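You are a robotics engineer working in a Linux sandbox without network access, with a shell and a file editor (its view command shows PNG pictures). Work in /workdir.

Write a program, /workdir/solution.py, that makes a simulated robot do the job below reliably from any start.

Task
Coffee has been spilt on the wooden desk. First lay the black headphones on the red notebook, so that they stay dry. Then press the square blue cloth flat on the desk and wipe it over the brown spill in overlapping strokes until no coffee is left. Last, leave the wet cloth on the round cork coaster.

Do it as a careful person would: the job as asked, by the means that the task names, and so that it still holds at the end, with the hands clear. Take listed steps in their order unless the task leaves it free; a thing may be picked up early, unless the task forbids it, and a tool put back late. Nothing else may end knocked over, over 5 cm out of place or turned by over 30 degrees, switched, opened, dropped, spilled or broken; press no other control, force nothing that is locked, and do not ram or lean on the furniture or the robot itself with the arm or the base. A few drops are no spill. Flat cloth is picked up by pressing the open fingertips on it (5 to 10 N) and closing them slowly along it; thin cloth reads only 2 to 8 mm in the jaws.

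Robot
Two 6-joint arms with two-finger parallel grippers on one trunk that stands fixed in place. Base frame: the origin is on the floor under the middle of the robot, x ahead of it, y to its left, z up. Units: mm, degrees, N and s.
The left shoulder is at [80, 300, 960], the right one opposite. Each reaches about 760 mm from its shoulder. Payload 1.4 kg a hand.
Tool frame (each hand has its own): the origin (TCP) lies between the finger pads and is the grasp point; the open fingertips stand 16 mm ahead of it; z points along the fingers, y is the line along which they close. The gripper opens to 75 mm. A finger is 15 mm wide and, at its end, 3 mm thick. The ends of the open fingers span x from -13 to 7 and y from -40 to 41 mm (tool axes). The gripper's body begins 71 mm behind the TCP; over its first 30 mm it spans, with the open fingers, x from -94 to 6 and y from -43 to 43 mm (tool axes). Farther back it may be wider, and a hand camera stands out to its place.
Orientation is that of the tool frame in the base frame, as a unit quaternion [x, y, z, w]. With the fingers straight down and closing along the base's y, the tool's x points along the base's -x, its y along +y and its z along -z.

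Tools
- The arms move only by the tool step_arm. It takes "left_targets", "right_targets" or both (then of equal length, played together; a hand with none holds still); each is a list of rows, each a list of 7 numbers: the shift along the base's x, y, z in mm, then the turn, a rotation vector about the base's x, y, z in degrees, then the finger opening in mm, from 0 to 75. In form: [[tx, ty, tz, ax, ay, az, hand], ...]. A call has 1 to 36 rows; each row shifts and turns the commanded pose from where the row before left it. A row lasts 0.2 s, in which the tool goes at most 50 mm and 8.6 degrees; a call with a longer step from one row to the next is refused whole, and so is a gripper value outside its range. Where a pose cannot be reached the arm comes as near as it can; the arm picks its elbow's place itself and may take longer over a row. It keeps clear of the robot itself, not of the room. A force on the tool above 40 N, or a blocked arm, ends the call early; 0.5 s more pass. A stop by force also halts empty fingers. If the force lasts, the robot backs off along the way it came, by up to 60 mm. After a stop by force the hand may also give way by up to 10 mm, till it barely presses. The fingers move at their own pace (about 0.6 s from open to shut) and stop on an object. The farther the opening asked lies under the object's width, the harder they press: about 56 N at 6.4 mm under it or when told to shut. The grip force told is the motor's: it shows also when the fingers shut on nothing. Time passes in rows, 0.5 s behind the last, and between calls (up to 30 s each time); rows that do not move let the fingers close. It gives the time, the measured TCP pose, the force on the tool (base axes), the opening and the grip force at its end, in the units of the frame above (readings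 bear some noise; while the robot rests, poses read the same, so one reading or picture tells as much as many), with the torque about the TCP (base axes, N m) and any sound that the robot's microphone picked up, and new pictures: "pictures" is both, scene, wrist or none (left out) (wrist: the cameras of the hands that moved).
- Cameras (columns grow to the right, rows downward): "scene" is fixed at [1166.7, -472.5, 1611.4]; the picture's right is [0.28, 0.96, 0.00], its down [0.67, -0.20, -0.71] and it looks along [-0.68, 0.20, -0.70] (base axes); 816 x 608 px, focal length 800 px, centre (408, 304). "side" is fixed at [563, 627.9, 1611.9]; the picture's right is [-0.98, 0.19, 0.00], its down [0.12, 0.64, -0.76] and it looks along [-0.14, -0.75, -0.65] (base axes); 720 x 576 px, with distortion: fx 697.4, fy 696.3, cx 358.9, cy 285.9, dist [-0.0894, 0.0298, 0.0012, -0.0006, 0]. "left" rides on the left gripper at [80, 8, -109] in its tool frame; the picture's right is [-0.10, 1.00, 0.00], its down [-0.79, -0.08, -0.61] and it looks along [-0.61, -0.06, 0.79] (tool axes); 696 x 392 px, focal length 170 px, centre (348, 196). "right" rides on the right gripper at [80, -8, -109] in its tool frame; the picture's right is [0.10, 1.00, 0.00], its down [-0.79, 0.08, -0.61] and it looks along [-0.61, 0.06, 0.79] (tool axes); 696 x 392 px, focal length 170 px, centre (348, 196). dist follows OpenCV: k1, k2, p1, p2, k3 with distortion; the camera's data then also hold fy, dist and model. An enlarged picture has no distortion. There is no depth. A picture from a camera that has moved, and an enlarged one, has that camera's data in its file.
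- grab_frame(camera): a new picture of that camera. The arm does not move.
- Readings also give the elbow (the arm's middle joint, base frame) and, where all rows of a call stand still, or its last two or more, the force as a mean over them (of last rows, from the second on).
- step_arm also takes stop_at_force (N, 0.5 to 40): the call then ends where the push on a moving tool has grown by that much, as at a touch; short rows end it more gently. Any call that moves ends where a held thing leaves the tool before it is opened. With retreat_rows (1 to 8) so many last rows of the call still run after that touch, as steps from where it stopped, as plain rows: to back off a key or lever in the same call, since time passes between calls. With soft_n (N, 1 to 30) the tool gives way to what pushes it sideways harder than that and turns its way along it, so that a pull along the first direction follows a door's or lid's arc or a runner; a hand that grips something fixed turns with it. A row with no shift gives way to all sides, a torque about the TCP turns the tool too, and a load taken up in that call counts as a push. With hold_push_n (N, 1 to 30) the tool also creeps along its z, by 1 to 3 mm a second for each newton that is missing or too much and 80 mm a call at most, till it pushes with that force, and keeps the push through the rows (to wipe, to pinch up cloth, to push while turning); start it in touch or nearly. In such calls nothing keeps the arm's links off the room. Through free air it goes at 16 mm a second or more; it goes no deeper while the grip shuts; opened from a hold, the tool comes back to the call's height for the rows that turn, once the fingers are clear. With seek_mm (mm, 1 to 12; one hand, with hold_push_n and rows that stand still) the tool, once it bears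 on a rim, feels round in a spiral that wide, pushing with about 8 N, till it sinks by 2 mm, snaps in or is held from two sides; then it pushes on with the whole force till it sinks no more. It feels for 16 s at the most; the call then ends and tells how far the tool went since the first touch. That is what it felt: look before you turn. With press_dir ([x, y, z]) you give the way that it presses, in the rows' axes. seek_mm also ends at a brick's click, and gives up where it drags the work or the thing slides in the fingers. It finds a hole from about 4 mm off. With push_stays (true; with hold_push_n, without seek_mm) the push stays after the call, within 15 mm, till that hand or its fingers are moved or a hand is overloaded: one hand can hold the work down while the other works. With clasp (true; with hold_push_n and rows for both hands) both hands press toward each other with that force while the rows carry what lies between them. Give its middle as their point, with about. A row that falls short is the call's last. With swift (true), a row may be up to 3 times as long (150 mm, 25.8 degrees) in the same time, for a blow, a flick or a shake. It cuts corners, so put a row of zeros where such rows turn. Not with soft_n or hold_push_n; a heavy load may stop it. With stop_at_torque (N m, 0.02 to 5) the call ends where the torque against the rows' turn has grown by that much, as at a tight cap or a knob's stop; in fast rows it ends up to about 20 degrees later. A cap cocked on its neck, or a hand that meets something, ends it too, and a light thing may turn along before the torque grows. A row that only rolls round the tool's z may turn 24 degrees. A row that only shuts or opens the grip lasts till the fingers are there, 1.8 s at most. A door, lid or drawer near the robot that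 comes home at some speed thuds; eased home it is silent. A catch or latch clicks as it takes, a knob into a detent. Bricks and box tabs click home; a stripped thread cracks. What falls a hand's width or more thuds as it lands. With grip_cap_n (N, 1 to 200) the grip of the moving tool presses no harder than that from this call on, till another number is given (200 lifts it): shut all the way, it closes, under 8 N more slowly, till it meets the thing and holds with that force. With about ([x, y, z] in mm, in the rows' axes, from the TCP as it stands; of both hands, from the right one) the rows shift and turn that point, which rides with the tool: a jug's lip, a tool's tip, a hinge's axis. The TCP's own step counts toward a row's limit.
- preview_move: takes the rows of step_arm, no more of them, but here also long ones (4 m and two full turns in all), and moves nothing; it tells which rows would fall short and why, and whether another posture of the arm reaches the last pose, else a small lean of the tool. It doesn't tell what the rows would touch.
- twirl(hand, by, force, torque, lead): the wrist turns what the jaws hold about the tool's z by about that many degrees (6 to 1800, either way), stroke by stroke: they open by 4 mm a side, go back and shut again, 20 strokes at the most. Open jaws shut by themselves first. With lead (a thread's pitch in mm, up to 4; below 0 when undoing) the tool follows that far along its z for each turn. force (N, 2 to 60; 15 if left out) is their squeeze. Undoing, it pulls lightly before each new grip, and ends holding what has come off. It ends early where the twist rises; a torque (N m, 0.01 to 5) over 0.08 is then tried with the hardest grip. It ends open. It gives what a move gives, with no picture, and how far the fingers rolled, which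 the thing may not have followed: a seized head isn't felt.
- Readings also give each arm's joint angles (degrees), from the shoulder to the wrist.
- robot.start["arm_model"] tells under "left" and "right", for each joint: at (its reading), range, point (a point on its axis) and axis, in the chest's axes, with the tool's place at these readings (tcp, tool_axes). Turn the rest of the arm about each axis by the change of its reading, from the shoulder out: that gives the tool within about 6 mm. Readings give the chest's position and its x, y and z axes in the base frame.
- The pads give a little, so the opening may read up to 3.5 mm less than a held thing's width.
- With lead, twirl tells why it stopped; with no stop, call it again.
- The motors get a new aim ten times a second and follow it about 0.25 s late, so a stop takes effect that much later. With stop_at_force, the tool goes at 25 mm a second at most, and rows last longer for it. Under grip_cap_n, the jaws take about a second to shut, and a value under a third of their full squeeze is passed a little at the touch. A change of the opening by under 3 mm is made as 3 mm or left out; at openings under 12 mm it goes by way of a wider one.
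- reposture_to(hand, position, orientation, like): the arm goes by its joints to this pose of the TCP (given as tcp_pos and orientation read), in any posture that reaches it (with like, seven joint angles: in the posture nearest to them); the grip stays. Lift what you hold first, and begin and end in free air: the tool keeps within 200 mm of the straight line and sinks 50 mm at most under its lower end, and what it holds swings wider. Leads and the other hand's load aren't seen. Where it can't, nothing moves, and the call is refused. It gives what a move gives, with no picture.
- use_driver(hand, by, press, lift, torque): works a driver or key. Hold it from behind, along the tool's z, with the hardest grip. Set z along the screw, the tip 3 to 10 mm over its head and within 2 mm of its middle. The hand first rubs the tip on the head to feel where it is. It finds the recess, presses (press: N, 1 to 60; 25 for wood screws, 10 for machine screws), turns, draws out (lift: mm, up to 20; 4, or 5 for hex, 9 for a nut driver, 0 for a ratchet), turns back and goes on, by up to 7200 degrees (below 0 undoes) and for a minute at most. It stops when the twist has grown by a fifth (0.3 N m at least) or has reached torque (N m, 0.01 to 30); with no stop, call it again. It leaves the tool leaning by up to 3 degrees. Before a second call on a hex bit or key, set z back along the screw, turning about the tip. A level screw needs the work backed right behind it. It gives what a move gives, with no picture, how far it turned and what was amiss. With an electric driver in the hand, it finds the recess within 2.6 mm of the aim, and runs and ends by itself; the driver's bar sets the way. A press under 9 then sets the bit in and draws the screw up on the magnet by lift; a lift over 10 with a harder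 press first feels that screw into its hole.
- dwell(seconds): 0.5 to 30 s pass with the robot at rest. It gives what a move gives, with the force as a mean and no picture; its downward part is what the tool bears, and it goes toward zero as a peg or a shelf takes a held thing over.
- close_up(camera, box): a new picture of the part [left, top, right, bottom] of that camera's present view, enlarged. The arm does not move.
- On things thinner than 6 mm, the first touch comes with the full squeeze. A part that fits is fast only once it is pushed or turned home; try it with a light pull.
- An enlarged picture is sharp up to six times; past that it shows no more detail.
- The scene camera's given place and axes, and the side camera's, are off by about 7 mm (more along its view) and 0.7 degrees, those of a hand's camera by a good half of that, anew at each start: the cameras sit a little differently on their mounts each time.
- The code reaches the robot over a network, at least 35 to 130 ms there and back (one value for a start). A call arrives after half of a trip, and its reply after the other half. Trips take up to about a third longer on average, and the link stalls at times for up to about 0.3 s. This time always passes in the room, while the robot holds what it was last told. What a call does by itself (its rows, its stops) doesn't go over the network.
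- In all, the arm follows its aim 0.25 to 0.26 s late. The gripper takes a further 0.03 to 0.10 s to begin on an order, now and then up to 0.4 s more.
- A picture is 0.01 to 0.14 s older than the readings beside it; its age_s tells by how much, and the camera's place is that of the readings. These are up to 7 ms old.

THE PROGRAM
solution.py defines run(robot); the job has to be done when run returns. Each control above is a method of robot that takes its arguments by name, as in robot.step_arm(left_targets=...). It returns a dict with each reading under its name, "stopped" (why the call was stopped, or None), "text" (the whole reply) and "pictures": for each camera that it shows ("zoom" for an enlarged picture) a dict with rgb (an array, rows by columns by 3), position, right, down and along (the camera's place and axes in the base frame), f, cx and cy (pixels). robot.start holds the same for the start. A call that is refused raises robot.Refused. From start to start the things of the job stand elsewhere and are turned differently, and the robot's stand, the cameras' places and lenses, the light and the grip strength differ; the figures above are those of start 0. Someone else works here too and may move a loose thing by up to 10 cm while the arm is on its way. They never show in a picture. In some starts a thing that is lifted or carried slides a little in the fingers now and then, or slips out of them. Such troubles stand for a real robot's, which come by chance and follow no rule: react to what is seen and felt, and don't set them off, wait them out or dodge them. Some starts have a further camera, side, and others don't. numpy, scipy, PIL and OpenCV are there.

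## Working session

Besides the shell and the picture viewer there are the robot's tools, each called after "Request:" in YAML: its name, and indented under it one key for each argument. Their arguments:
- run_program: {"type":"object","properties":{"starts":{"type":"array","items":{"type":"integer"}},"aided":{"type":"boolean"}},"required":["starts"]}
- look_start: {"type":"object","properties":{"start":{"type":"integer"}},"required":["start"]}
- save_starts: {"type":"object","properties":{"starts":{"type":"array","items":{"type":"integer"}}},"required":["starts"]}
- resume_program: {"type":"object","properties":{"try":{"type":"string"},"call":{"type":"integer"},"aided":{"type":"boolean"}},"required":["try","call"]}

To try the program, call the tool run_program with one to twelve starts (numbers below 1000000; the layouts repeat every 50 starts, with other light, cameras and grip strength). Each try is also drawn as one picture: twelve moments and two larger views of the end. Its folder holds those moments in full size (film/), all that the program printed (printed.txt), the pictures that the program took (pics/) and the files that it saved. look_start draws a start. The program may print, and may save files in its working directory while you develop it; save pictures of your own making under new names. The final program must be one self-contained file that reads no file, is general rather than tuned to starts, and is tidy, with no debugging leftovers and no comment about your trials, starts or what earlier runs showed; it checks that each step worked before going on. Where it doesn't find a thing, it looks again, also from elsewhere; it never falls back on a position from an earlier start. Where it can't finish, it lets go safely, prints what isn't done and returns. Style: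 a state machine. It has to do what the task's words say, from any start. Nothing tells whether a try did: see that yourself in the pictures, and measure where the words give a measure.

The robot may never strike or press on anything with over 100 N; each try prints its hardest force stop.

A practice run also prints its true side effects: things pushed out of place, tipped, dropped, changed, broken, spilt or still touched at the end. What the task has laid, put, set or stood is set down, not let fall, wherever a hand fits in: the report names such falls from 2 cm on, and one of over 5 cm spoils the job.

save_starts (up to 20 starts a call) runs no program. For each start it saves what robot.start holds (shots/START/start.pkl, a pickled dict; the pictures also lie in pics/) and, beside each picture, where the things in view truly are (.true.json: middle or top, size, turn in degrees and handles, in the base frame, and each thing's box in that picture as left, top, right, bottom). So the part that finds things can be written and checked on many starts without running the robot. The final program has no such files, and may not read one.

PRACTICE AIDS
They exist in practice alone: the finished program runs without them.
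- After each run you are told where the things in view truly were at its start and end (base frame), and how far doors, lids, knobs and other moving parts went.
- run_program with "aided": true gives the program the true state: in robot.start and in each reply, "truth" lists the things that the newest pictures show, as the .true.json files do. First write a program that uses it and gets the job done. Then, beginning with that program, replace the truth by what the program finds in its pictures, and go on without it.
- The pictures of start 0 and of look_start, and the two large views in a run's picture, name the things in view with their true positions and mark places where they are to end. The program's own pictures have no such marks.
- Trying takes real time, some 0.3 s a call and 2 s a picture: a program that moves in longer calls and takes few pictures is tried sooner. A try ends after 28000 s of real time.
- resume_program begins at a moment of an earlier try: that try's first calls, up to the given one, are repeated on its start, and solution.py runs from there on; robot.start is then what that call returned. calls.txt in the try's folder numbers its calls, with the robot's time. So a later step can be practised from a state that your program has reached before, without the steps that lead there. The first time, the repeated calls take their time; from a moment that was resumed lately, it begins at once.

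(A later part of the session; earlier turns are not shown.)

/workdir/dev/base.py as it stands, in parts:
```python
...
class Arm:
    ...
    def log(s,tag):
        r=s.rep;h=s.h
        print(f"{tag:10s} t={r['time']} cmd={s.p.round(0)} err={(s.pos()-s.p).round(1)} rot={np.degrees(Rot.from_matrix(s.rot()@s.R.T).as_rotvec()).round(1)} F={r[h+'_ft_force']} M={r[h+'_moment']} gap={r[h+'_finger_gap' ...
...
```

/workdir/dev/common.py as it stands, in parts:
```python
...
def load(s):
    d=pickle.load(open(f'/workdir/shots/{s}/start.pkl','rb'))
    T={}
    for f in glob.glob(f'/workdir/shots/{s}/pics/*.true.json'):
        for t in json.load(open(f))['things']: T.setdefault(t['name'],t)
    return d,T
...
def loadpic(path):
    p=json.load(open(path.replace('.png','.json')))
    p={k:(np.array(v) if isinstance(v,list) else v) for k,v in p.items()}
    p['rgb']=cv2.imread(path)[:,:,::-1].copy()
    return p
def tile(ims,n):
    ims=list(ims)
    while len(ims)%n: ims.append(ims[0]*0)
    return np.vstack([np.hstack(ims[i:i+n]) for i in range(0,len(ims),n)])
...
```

View /workdir/out/a.png

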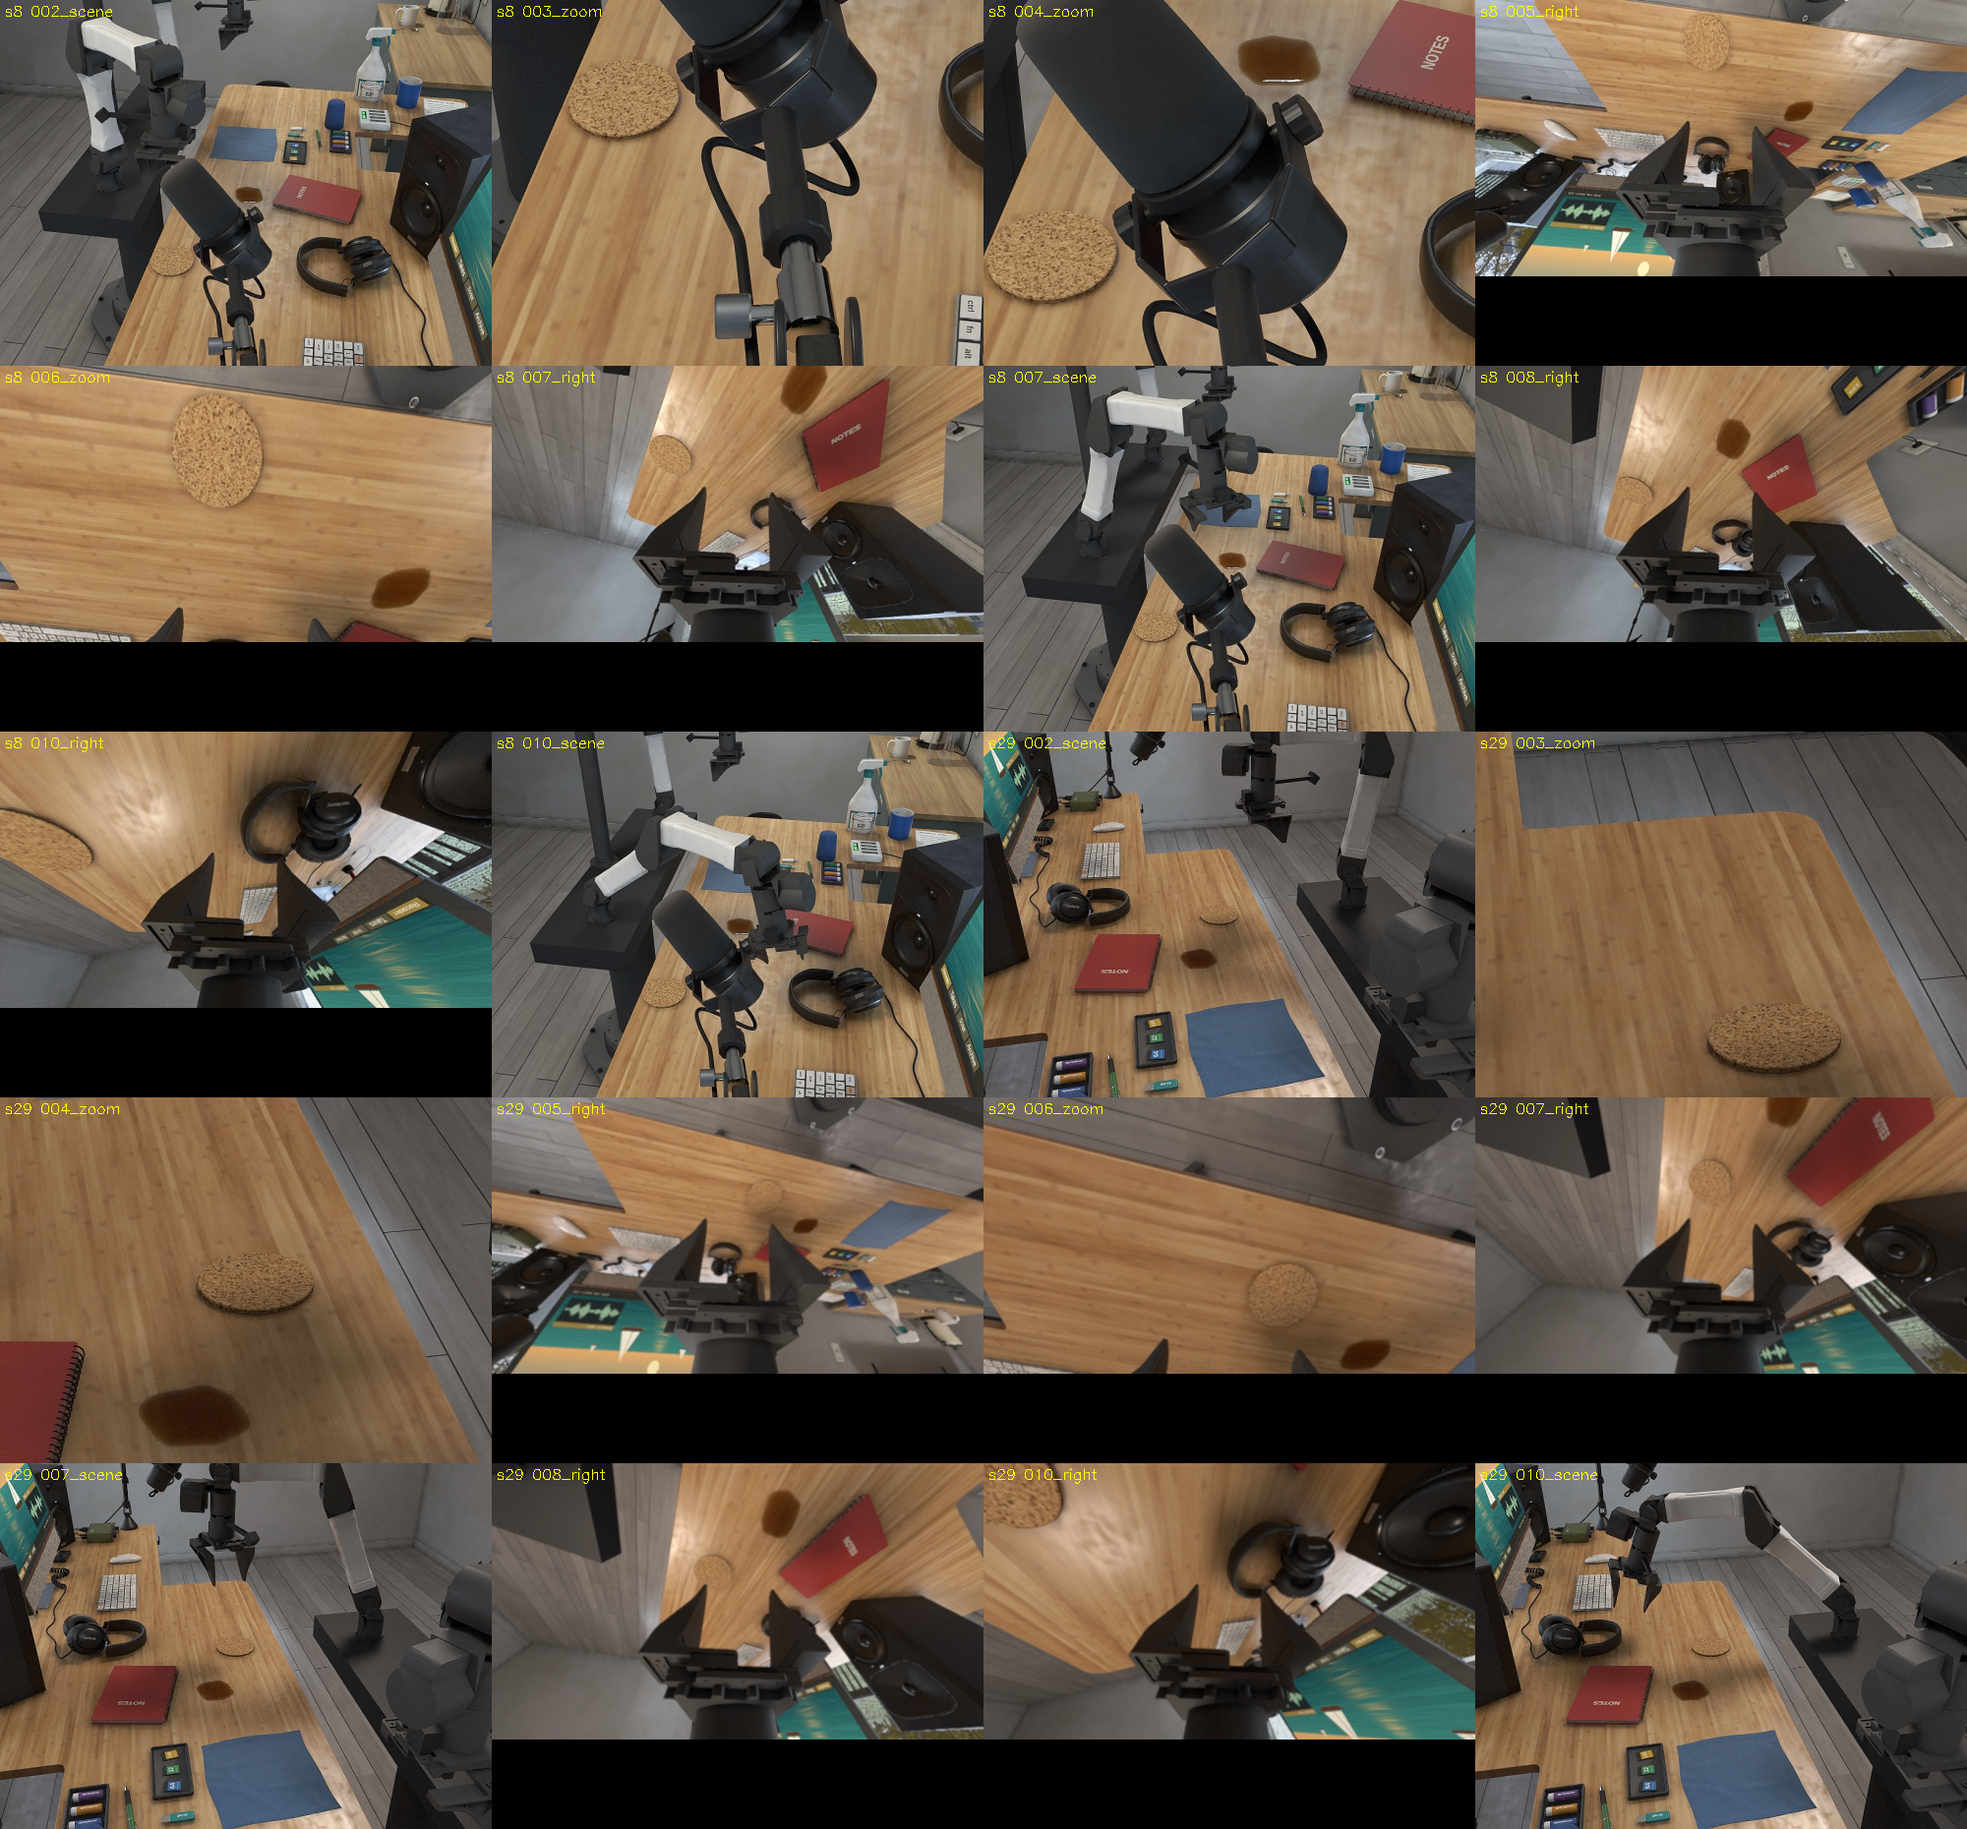

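```bash
mkdir -p /workdir/src; cd /workdir/src; cat > a_head.py <<'E'
"""Lay the headphones on the notebook, wipe up the coffee, leave the cloth on the coaster.

All places are in the desk frame: the base frame as the fixed scene camera sees it. Each picture of the
wrist camera is matched to the wood grain in the scene camera's picture, which tells where the hand truly is.
Units are mm, degrees and N.
"""
import copy
from dataclasses import dataclass

import cv2
import numpy as np
from scipy.optimize import least_squares

DESK = 820.0
UP = np.array([0.0, 0.0, 1.0])
FINGERTIP = 16.0

NOTEBOOK_SIZE = (210.0, 155.0)
NOTEBOOK_TOP = DESK + 13.0
COASTER_RADIUS = 50.0
COASTER_TOP = DESK + 6.0

# The headphones, measured from their middle, with x pointing from the band to the cups.
BAND_CENTRE = np.array([-24.0, 0.0])
BAND_RADIUS = 74.0
CUPS = ((np.array([42.0, 42.0]), (36.0, 15.0)), (np.array([57.0, -10.0]), (36.0, 15.0)))


# ---------------------------------------------------------------- geometry

def rotation(vector):
    return cv2.Rodrigues(np.radians(np.asarray(vector, float)))[0]


def rotation_vector(matrix):
    return np.degrees(cv2.Rodrigues(matrix)[0].ravel())


def from_quaternion(quaternion):
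    x, y, z, w = np.asarray(quaternion, float) / np.linalg.norm(quaternion)
    cross = np.array([[0, -z, y], [z, 0, -x], [-y, x, 0]])
    return np.eye(3) + 2 * w * cross + 2 * cross @ cross


def direction(angle):
    return np.array([np.cos(np.radians(angle)), np.sin(np.radians(angle))])


def bearing(vector):
    return float(np.degrees(np.arctan2(vector[1], vector[0])))


def turned(points, angle):
    c, s = direction(angle)
    return np.asarray(points, float) @ np.array([[c, s], [-s, c]])


def wrapped(angle):
    return (angle + 180.0) % 360.0 - 180.0


def distance(a, b):
    return float(np.linalg.norm(np.asarray(a, float)[:2] - np.asarray(b, float)[:2]))


def at_height(point, z):
    return np.array([point[0], point[1], z], float)


def fingers_down(yaw, tilt=0.0, toward=0.0):
    """Tool orientation: straight down, turned by yaw, then with the tips tilted toward a bearing."""
    c, s = direction(toward)
    return rotation([s * tilt, -c * tilt, 0]) @ rotation([0, 0, yaw]) @ np.diag([-1.0, 1.0, -1.0])


class Grid:
    """A raster on the desk: rows run along x, columns along y."""

    def __init__(self, low, high, step):
        self.low, self.step = np.array(low[:2], float), step
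        self.x, self.y = np.meshgrid(np.arange(low[0], high[0], step), np.arange(low[1], high[1], step),
                                     indexing="ij")

    @classmethod
    def around(cls, centre, half, step):
        centre = np.asarray(centre[:2], float)
        return cls(centre - half, centre + half + step / 2, step)

    def points(self, z):
        return np.stack([self.x, self.y, np.full_like(self.x, z)], -1)

    def places(self, mask):
        return np.stack([self.x[mask], self.y[mask]], -1)

    def peak(self, values):
        index = np.unravel_index(np.argmax(values), values.shape)
        return self.low + self.step * np.array(index), float(values[index])

    def distance_from(self, point):
        return np.hypot(self.x - point[0], self.y - point[1])

    def blur(self, values, size):
        return cv2.GaussianBlur(np.asarray(values, np.float32), (0, 0), size / self.step)

    def mean_over(self, values, mask, size):
        return self.blur(values * mask, size) / (self.blur(mask, size) + 1e-4)

    def morph(self, mask, operation, radius):
        size = 2 * int(round(radius / self.step)) + 1
        disc = cv2.getStructuringElement(cv2.MORPH_ELLIPSE, (size, size))
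        return cv2.morphologyEx(mask.astype(np.uint8), operation, disc) > 0

    def blobs(self, mask, least_area):
        count, labels, stats, _ = cv2.connectedComponentsWithStats(mask.astype(np.uint8))
        areas = stats[:, cv2.CC_STAT_AREA] * self.step ** 2
        return [labels == i for i in sorted(range(1, count), key=lambda i: -areas[i]) if areas[i] >= least_area]


WORK_AREA = ((170.0, -790.0), (870.0, 370.0))


# ---------------------------------------------------------------- pictures

@dataclass
class Tones:
    """A picture laid on a level plane, as log ratios to the colour of the wood."""
    light: np.ndarray
    red: np.ndarray
    yellow: np.ndarray
    seen: np.ndarray

    @property
    def wood(self):
        return self.seen & (self.light > -0.75) & (np.abs(self.red - self.yellow) < 0.17) & \
            (np.abs(self.red + self.yellow + 0.05) < 0.4)

    @property
    def notebook(self):
        return self.seen & (self.red - self.yellow > 0.3) & (self.red > 0.0) & (self.yellow < -0.1)

    @property
    def cloth(self):
        return self.seen & (self.red < -0.38) & (self.red + self.yellow < -0.85) & (self.light > -1.5)

    @property
    def coffee(self):
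        return self.seen & (self.light < -0.5) & (self.red > 0.12) & (self.yellow > -0.05)

    @property
    def black(self):
        return self.seen & (self.light < -0.65) & (self.red < 0.05) & (self.yellow < -0.05)


class View:
    """One picture with its camera."""

    def __init__(self, picture, like=None):
        self.rgb = np.ascontiguousarray(picture["rgb"])
        self.origin = np.array(picture["position"], float)
        self.axes = np.array([picture["right"], picture["down"], picture["along"]], float)
        self.focal = float(picture["f"])
        self.centre = np.array([picture["cx"], picture["cy"]], float)
        self.clear = np.full(self.rgb.shape[:2], 255, np.uint8)
        self.wood_colour = like.wood_colour if like else self._wood_colour()

    def _rays(self, stride):
        v, u = np.mgrid[:self.rgb.shape[0]:stride, :self.rgb.shape[1]:stride]
        return np.stack([u - self.centre[0], v - self.centre[1], np.full(u.shape, self.focal)], -1) @ self.axes

    def _wood_colour(self):
        rays = self._rays(4)
        hits = self.origin + rays * ((DESK - self.origin[2]) / np.minimum(rays[..., 2:], -1e-3))
        colour = np.log(self.rgb[::4, ::4] + 4.0)
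        red, yellow = colour[..., 0] - colour[..., 1], colour[..., 1] - colour[..., 2]
        warm = (red > 0.05) & (yellow > 0.17) & (yellow > 0.55 * red) & (colour[..., 1] > 3.7)
        on_desk = warm & np.all((hits[..., :2] > WORK_AREA[0]) & (hits[..., :2] < WORK_AREA[1]), -1)
        for mask in (on_desk, warm):
            if mask.sum() > 50:
                return np.median(colour[mask], 0)
        return np.median(colour.reshape(-1, 3), 0)

    def hide_gripper(self, tcp, tool, opening):
        rays = self._rays(1) @ tool
        self.clear[-rays[..., 0] > 1.45 * rays[..., 2]] = 0
        for side in (-1, 1):
            inner = opening / 2
            finger = np.array([[9, inner - 7, 24], [9, inner + 10, 24], [12, inner + 31, -66], [12, inner - 6, -72],
                               [-45, inner - 7, -60]]) * [1, side, 1]
            outline = cv2.convexHull(self.project(tcp + finger @ tool.T).astype(np.int32))
            cv2.fillConvexPoly(self.clear, outline, 0)
        return self

    def corrected(self, fix, pivot):
        """The same picture with its camera turned about the pivot by fix[:3] and shifted by fix[3:]."""
        view, turn = copy.copy(self), rotation(fix[:3])
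        view.origin = pivot + turn @ (self.origin - pivot) + fix[3:]
        view.axes = self.axes @ turn.T
        return view

    def project(self, points):
        local = (np.asarray(points, float) - self.origin) @ self.axes.T
        pixels = self.centre + self.focal * local[..., :2] / np.maximum(local[..., 2:], 1e-3)
        return np.clip(pixels, -1e4, 1e4).astype(np.float32)

    def tones(self, grid, z=DESK):
        pixels = self.project(grid.points(z)) - 0.5
        colour = cv2.remap(self.rgb, pixels, None, cv2.INTER_LINEAR)
        seen = cv2.remap(self.clear, pixels, None, cv2.INTER_LINEAR) == 255
        ratio = (np.log(colour + 4.0) - self.wood_colour).astype(np.float32)
        return Tones(ratio.mean(2), ratio[..., 0] - ratio[..., 1], ratio[..., 1] - ratio[..., 2], seen)

    def footprint(self, grid):
        """About how many mm of the desk one pixel covers, at each place."""
        offset = grid.points(DESK) - self.origin
        depth = np.maximum(offset @ self.axes[2], 1.0)
        return depth / self.focal * np.sqrt(depth / (self.origin[2] - DESK))
E
cat > ../dev/off.py <<'E'
import sys,json,glob,cv2,numpy as np,os
np.set_printoptions(suppress=True,precision=1,linewidth=170)
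ns={'__name__':'sol'}
import types; M=types.ModuleType('sol'); sys.modules['sol']=M
exec('\n'.join(open(f).read() for f in sorted(glob.glob('/workdir/src/[a-y]_*.py'))),M.__dict__)
globals().update({k:v for k,v in M.__dict__.items() if not k.startswith('__')})
from common import loadpic,tile,load
CAM_T=np.array([80,-8,-108.3]); CAM_AX=np.array([[0.10,1,0],[-0.79,0.08,-0.61],[-0.61,0.06,0.79]])
u,_,vt=np.linalg.svd(CAM_AX); CAM_AX=u@vt
def view(path,gap=75,wrist=None):
    p=loadpic(path); v=View(p)
    if wrist or (wrist is None and 'right' in path):
        v.tool=v.axes.T@CAM_AX; v.tcp=v.origin-v.tool@CAM_T; v.hide_gripper(v.tcp,v.tool,gap)
    return v
def show(a): return np.ascontiguousarray(a[::-1,::-1])
def rgb(v,g,z=820): 
    px=v.project(g.points(z))-.5; return cv2.remap(v.rgb,px,None,1)[...,::-1].copy()
def classes(t):
    o=np.zeros(t.seen.shape+(3,),'u1'); o[t.seen]=(255,255,255); o[t.wood]=(120,180,220); o[t.black]=(70,70,70); o[t.cloth]=(255,100,0); o[t.notebook]=(0,0,255); o[t.coffee]=(0,200,0); return o
S7=[0,1,3,8,10,14,18,20,22,25,26,29]
E
cd ../dev; cat > t.py <<'E'
from off import *
g=Grid(*WORK_AREA,3.5); ims=[]
for s in S7:
    for n in('002_scene','005_right','010_right'):
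        v=view(f'../runs/007_start{s}/pics/{n}.png'); ims.append(show(classes(v.tones(g))))
cv2.imwrite('../out/a.png',tile(ims,6))
E
python t.py
```

```text
(no output)
```

View /workdir/out/a.png

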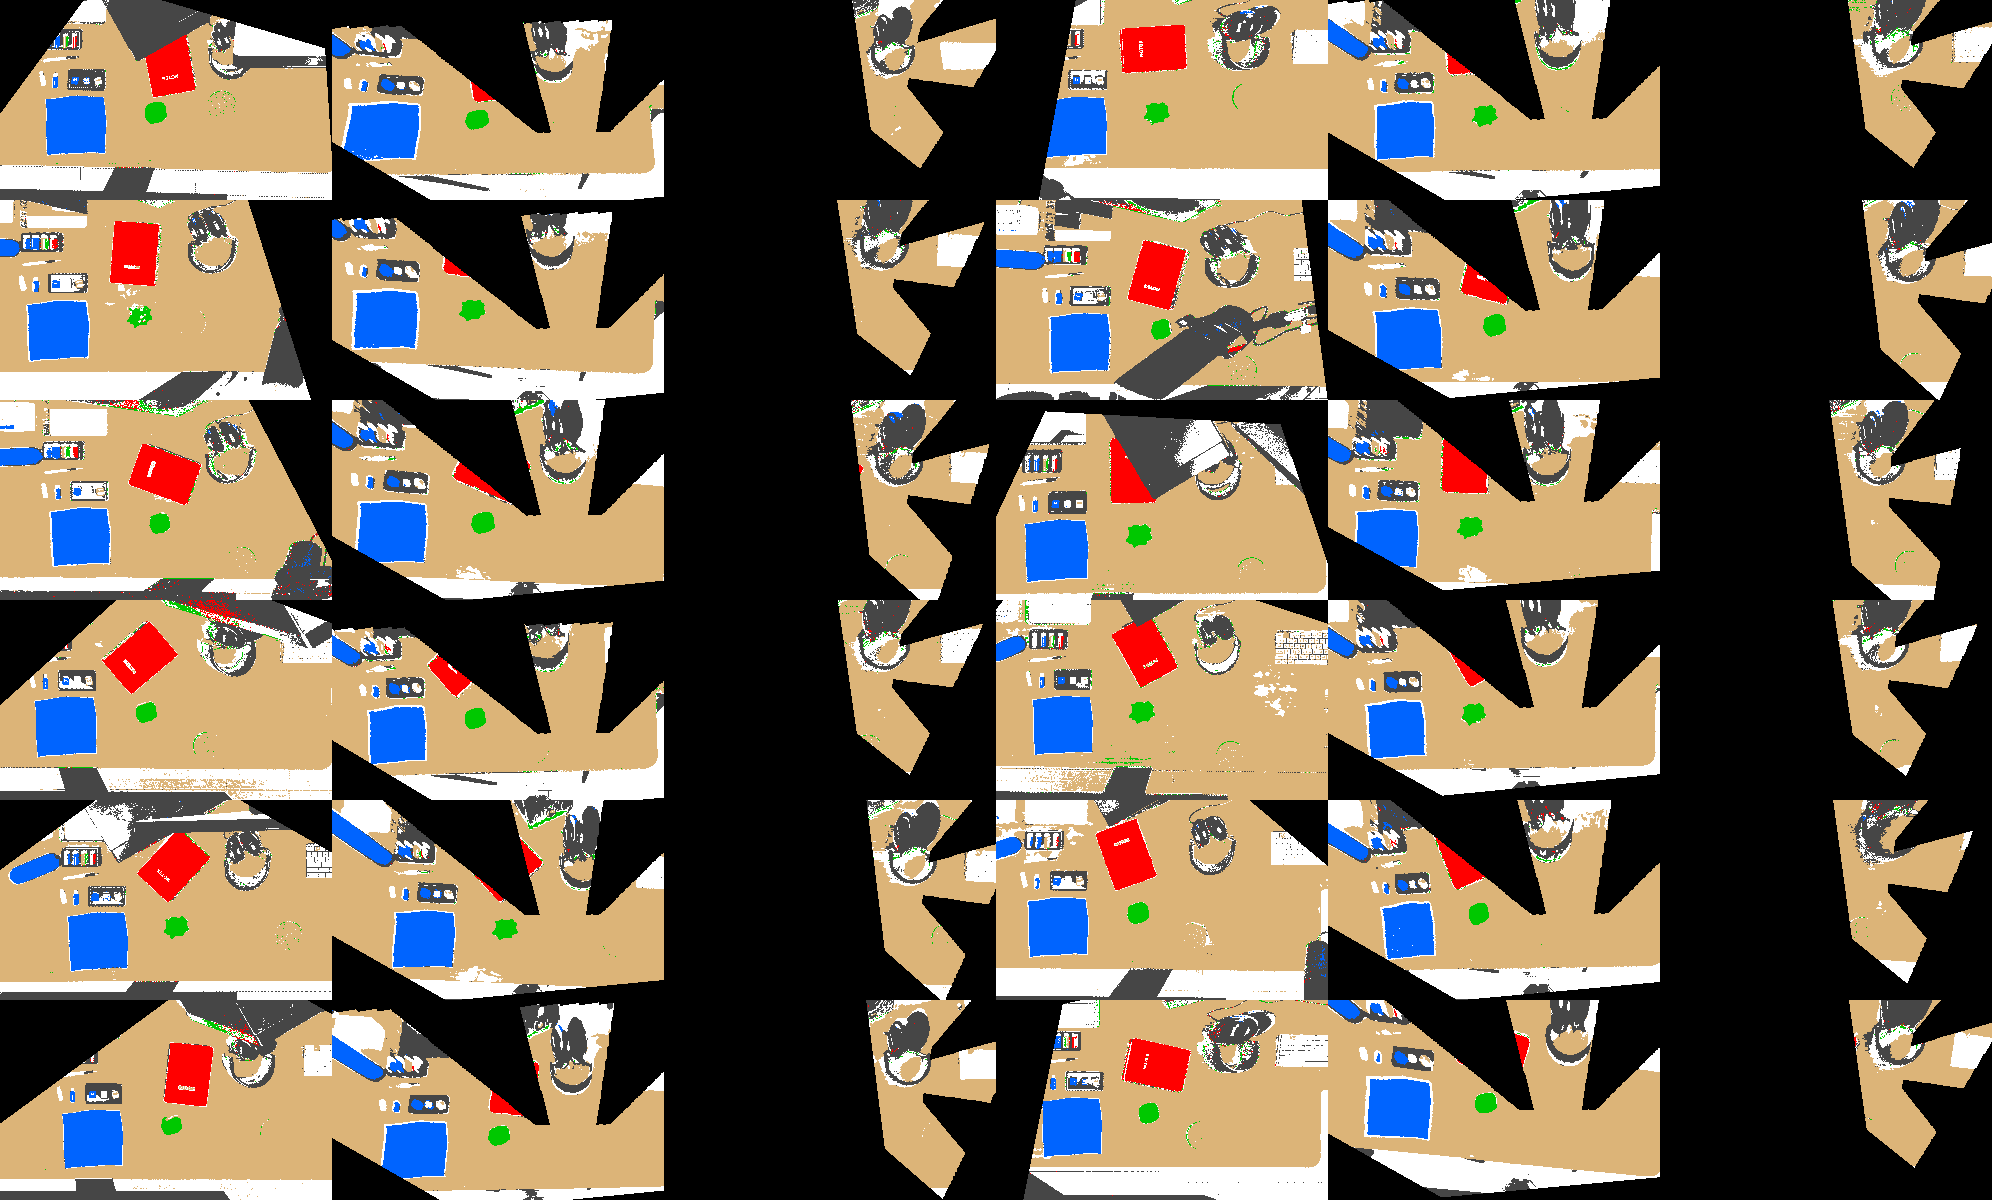

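```bash
cd /workdir/src; cat > b_reg.py <<'E'


class Grain:
    """The wood grain as the scene camera sees it: the landmark that locates the hand's camera."""
    STEP = 1.5
    PATCH = 16
    SPREAD = np.array([3.0, 3.0, 3.0, 12.0, 12.0, 8.0])

    def __init__(self, view):
        self.view = view

    @staticmethod
    def _pattern(view, grid):
        tones = view.tones(grid)
        usable = grid.blur(tones.wood, 1.5) > 0.7
        usable = grid.morph(usable & (view.footprint(grid) < 5.0), cv2.MORPH_ERODE, 3.0)
        detail = grid.mean_over(tones.light, usable, 1.2) - grid.mean_over(tones.light, usable, 4.5)
        contrast = np.sqrt(grid.mean_over(detail ** 2, usable, 7.5) + 0.008 ** 2)
        return (detail / contrast * usable).astype(np.float32), usable

    def _matches(self, view, grid, known, search):
        """Places in the view, where they lie in the landmark, and how sharp each match is along x and y."""
        (reference, known), (pattern, usable), half = known, self._pattern(view, grid), self.PATCH
        cells = range(search + half, len(pattern) - search - half, 12)
        found = []
        for i in cells:
            for j in cells:
                if not known[i, j] or usable[i - half:i + half, j - half:j + half].mean() < 0.75:
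                    continue
                wide = half + search
                fit = cv2.matchTemplate(reference[i - wide:i + wide, j - wide:j + wide],
                                        pattern[i - half:i + half, j - half:j + half], cv2.TM_CCOEFF_NORMED)
                _, best, _, (v, u) = cv2.minMaxLoc(fit)
                if best > 0.35 and 0 < u < 2 * search and 0 < v < 2 * search:
                    before, after = np.array([fit[u - 1, v], fit[u, v - 1]]), np.array([fit[u + 1, v], fit[u, v + 1]])
                    sharpness = 2 * best - before - after + 1e-6
                    shift = np.array([u, v]) - search + (after - before) / (2 * sharpness)
                    place = np.array([grid.x[i, j], grid.y[i, j]])
                    found.append([place, place + shift * grid.step, np.sqrt(np.clip(sharpness / 0.1, 0.02, 1))])
        return np.array(found).reshape(-1, 3, 2).transpose(1, 0, 2)

    def locate(self, view, pivot, fix):
        """The turn about the pivot and the shift that put the view on the landmark, or None."""
        grid = Grid.around(view.origin + 60 * view.axes[2], 270.0, self.STEP)
        known, chance = self._pattern(self.view, grid), np.random.default_rng(0)
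        for search, tolerance in ((28, 4.0), (8, 2.0)):
            guess = view.corrected(fix, pivot)
            seen, true, weight = self._matches(guess, grid, known, search)
            if len(seen) < 12:
                return None
            rays = (np.c_[seen, np.full(len(seen), DESK)] - guess.origin) @ rotation(fix[:3])

            def misses(trial):
                origin, aimed = view.corrected(trial, pivot).origin, rays @ rotation(trial[:3]).T
                return (origin + aimed * (DESK - origin[2]) / aimed[:, 2:])[:, :2] - true

            miss = misses(fix)
            slope = np.stack([misses(fix + step) - miss for step in np.eye(6)], -1)
            prior, steps = np.diag(4 / self.SPREAD ** 2), []
            for _ in range(300):
                some = chance.choice(len(seen), 4, replace=False)
                part = slope[some].reshape(-1, 6)
                steps.append(-np.linalg.solve(part.T @ part + prior, part.T @ miss[some].ravel() + prior @ fix))
            step = max(steps, key=lambda s: (np.linalg.norm(miss + slope @ s, axis=1) < tolerance).sum())
            fix = least_squares(lambda trial: np.r_[(misses(trial) * weight).ravel(), trial / (2 * self.SPREAD)],
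                                fix + step, loss="cauchy").x
        agree = np.linalg.norm(misses(fix), axis=1) < 2.5
        self.support = (int(agree.sum()), len(agree))
        if agree.sum() < 15 or agree.mean() < 0.45 or np.any(np.abs(fix) > 4 * self.SPREAD):
            return None
        return fix
E
cd ../dev; cat >> off.py <<'E'
def reg(path,ref,gap=75,wrist=None,fix=None):
    v=view(path,gap,wrist); G=Grain(ref); G.support=None; x=G.locate(v,v.tcp,np.zeros(6) if fix is None else fix)
    return (v.corrected(x,v.tcp) if x is not None else v),x,G.support
def truth(s):
    import pickle
    return load(s%50)[1]
E
cat > t.py <<'E'
from off import *
import time,pickle
V={}
for s in S7:
    d=f'../runs/007_start{s}/pics/'; ref=view(d+'002_scene.png'); V[s,'scene']=ref; line=f'{s:2d}'
    for n in('005','007','008','010'):
        t=time.time(); v,x,sup=reg(d+n+'_right.png',ref); V[s,n]=v; line+=f' | {x} {sup}'
    print(line,round(time.time()-t,2))
pickle.dump(V,open('V.pkl','wb'))
ims=[]
for s in S7:
    g=Grid.around(truth(s)['headphones']['centre'],130,1.6)
    for n in('scene','010'):
        v=V[s,n]; t=v.tones(g,838); f=lambda a:cv2.cvtColor((np.clip(a,0,1)*255*t.seen).astype('u1'),cv2.COLOR_GRAY2BGR)
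        ims+=[show(rgb(v,g,838)),show(f(-t.light/1.5)),show(f(-(t.red+t.yellow)/0.6))]
cv2.imwrite('../out/a.png',tile(ims,12))
E
python t.py
```

```text
 0 | [ -3.7  -5.7  -2.8 -14.9 -10.2   1. ] (237, 238) | [-1.3 -6.7 -2.6 -4.5 -2.8  1.7] (228, 251) | [ 1.2 -6.9 -2.7 -0.4  9.2  1. ] (220, 243) | [-1.6 -7.6 -1.8 -6.  -0.5 17.2] (69, 101) 0.15
 1 | [  0.3  -0.3  -0.8  -0.4 -17.9   2.1] (261, 266) | [  0.2  -0.4  -0.8  -1.1 -16.5  -0.3] (240, 266) | [ -0.1  -0.3  -0.7   0.5 -13.3  -0.7] (241, 251) | [  0.3  -0.3  -0.4   1.6 -18.3  -1.9] (107, 125) 0.15
 3 | [-1.3 -0.5  2.3 -7.2  2.9  4.2] (150, 161) | [ -1.6  -1.1   2.3 -11.4   2.3   2.6] (210, 274) | [ -1.5  -1.8   2.4 -10.7   6.    2.6] (161, 225) | [-2.  -0.7  2.  -9.6  5.9  1.4] (152, 170) 0.17
 8 | [ -1.6   0.2  -0.9 -12.3  20.9   1. ] (105, 132) | [ -1.9  -0.5  -1.  -12.6  20.7  -2. ] (65, 111) | [-2.1 -1.1 -0.9 -9.3 22.6 -3.1] (82, 107) | [ -1.2   0.2  -1.  -10.8  18.1  -3.3] (61, 85) 0.13
10 | [ -2.3  -1.5   2.   12.7 -12.1  -7.1] (275, 309) | [-1.8 -1.4  2.3 12.6 -9.8 -7.4] (189, 230) | [-1.2 -2.   2.4 13.1 -9.5 -7.2] (133, 182) | [-2.6 -1.9  2.4 14.1 -9.2 -2.3] (121, 161) 0.16
14 | [ -0.3  -1.8   1.8 -31.6 -10.3   8.6] (368, 415) | [ -0.5  -1.4   1.3 -29.3 -10.1   8.9] (265, 329) | [ -0.6  -0.8   1.2 -26.5  -2.9  10. ] (270, 282) | [ -0.1   0.    1.5 -19.9  -9.5   6.7] (103, 124) 0.16
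18 | [  0.6  -0.3  -1.6   4.6 -17.1   3. ] (176, 199) | [  0.7  -0.5  -1.6   6.6 -17.1   2.3] (228, 261) | [  0.6  -0.4  -1.6   7.7 -13.9   1.3] (199, 233) | [  0.8  -0.8  -0.9   7.3 -16.3   1.4] (124, 144) 0.16
20 | [ 0.7  0.6 -1.6 -2.1 -4.9  1.3] (242, 291) | [ 0.4  0.9 -1.6  2.1 -6.9  1.9] (213, 242) | [-0.3  1.3 -1.5  4.5 -7.3  2.1] (234, 255) | [ 0.5  1.5 -1.3  4.2 -5.4  0.3] (114, 140) 0.15
22 | [ -0.6  -2.    2.7   8.9 -14.5   1. ] (303, 328) | [ -0.   -1.4   2.8   7.8 -19.4   2.2] (283, 285) | [  0.4  -1.5   2.8   7.4 -18.1   1.8] (254, 257) | [ -0.7  -1.2   2.9   2.6 -16.3   3.6] (130, 165) 0.16
25 | [ 3.   1.4 -0.8 -2.6 12.3 -6.6] (208, 246) | [ 2.1  3.3 -0.9 -1.6  6.6 -3.5] (219, 252) | [ 1.6  3.4 -0.9 -1.7  5.2 -3.8] (209, 240) | [  2.8   6.2  -0.5 -10.   10.7 -21.2] (156, 179) 0.18
26 | [-1.5 -3.8 -1.3 17.6 -5.3 -3.1] (242, 282) | [-0.3 -4.4 -1.6  9.7 -6.8 -6. ] (139, 174) | [ 1.7 -3.5 -1.3 11.9 -4.8 -4.1] (119, 177) | [ -0.2  -4.3  -0.9   3.3 -10.5   7.4] (147, 168) 0.17
29 | [ -1.   -1.3   5.5   0.1  26.4 -19.7] (256, 272) | [ -0.3  -0.5   5.5  -8.   14.4 -12.2] (175, 224) | [ -1.1  -0.7   5.5  -6.   14.6 -11.3] (155, 205) | [ -2.4   0.9   4.3 -10.3  26.8 -10.3] (113, 155) 0.16
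```

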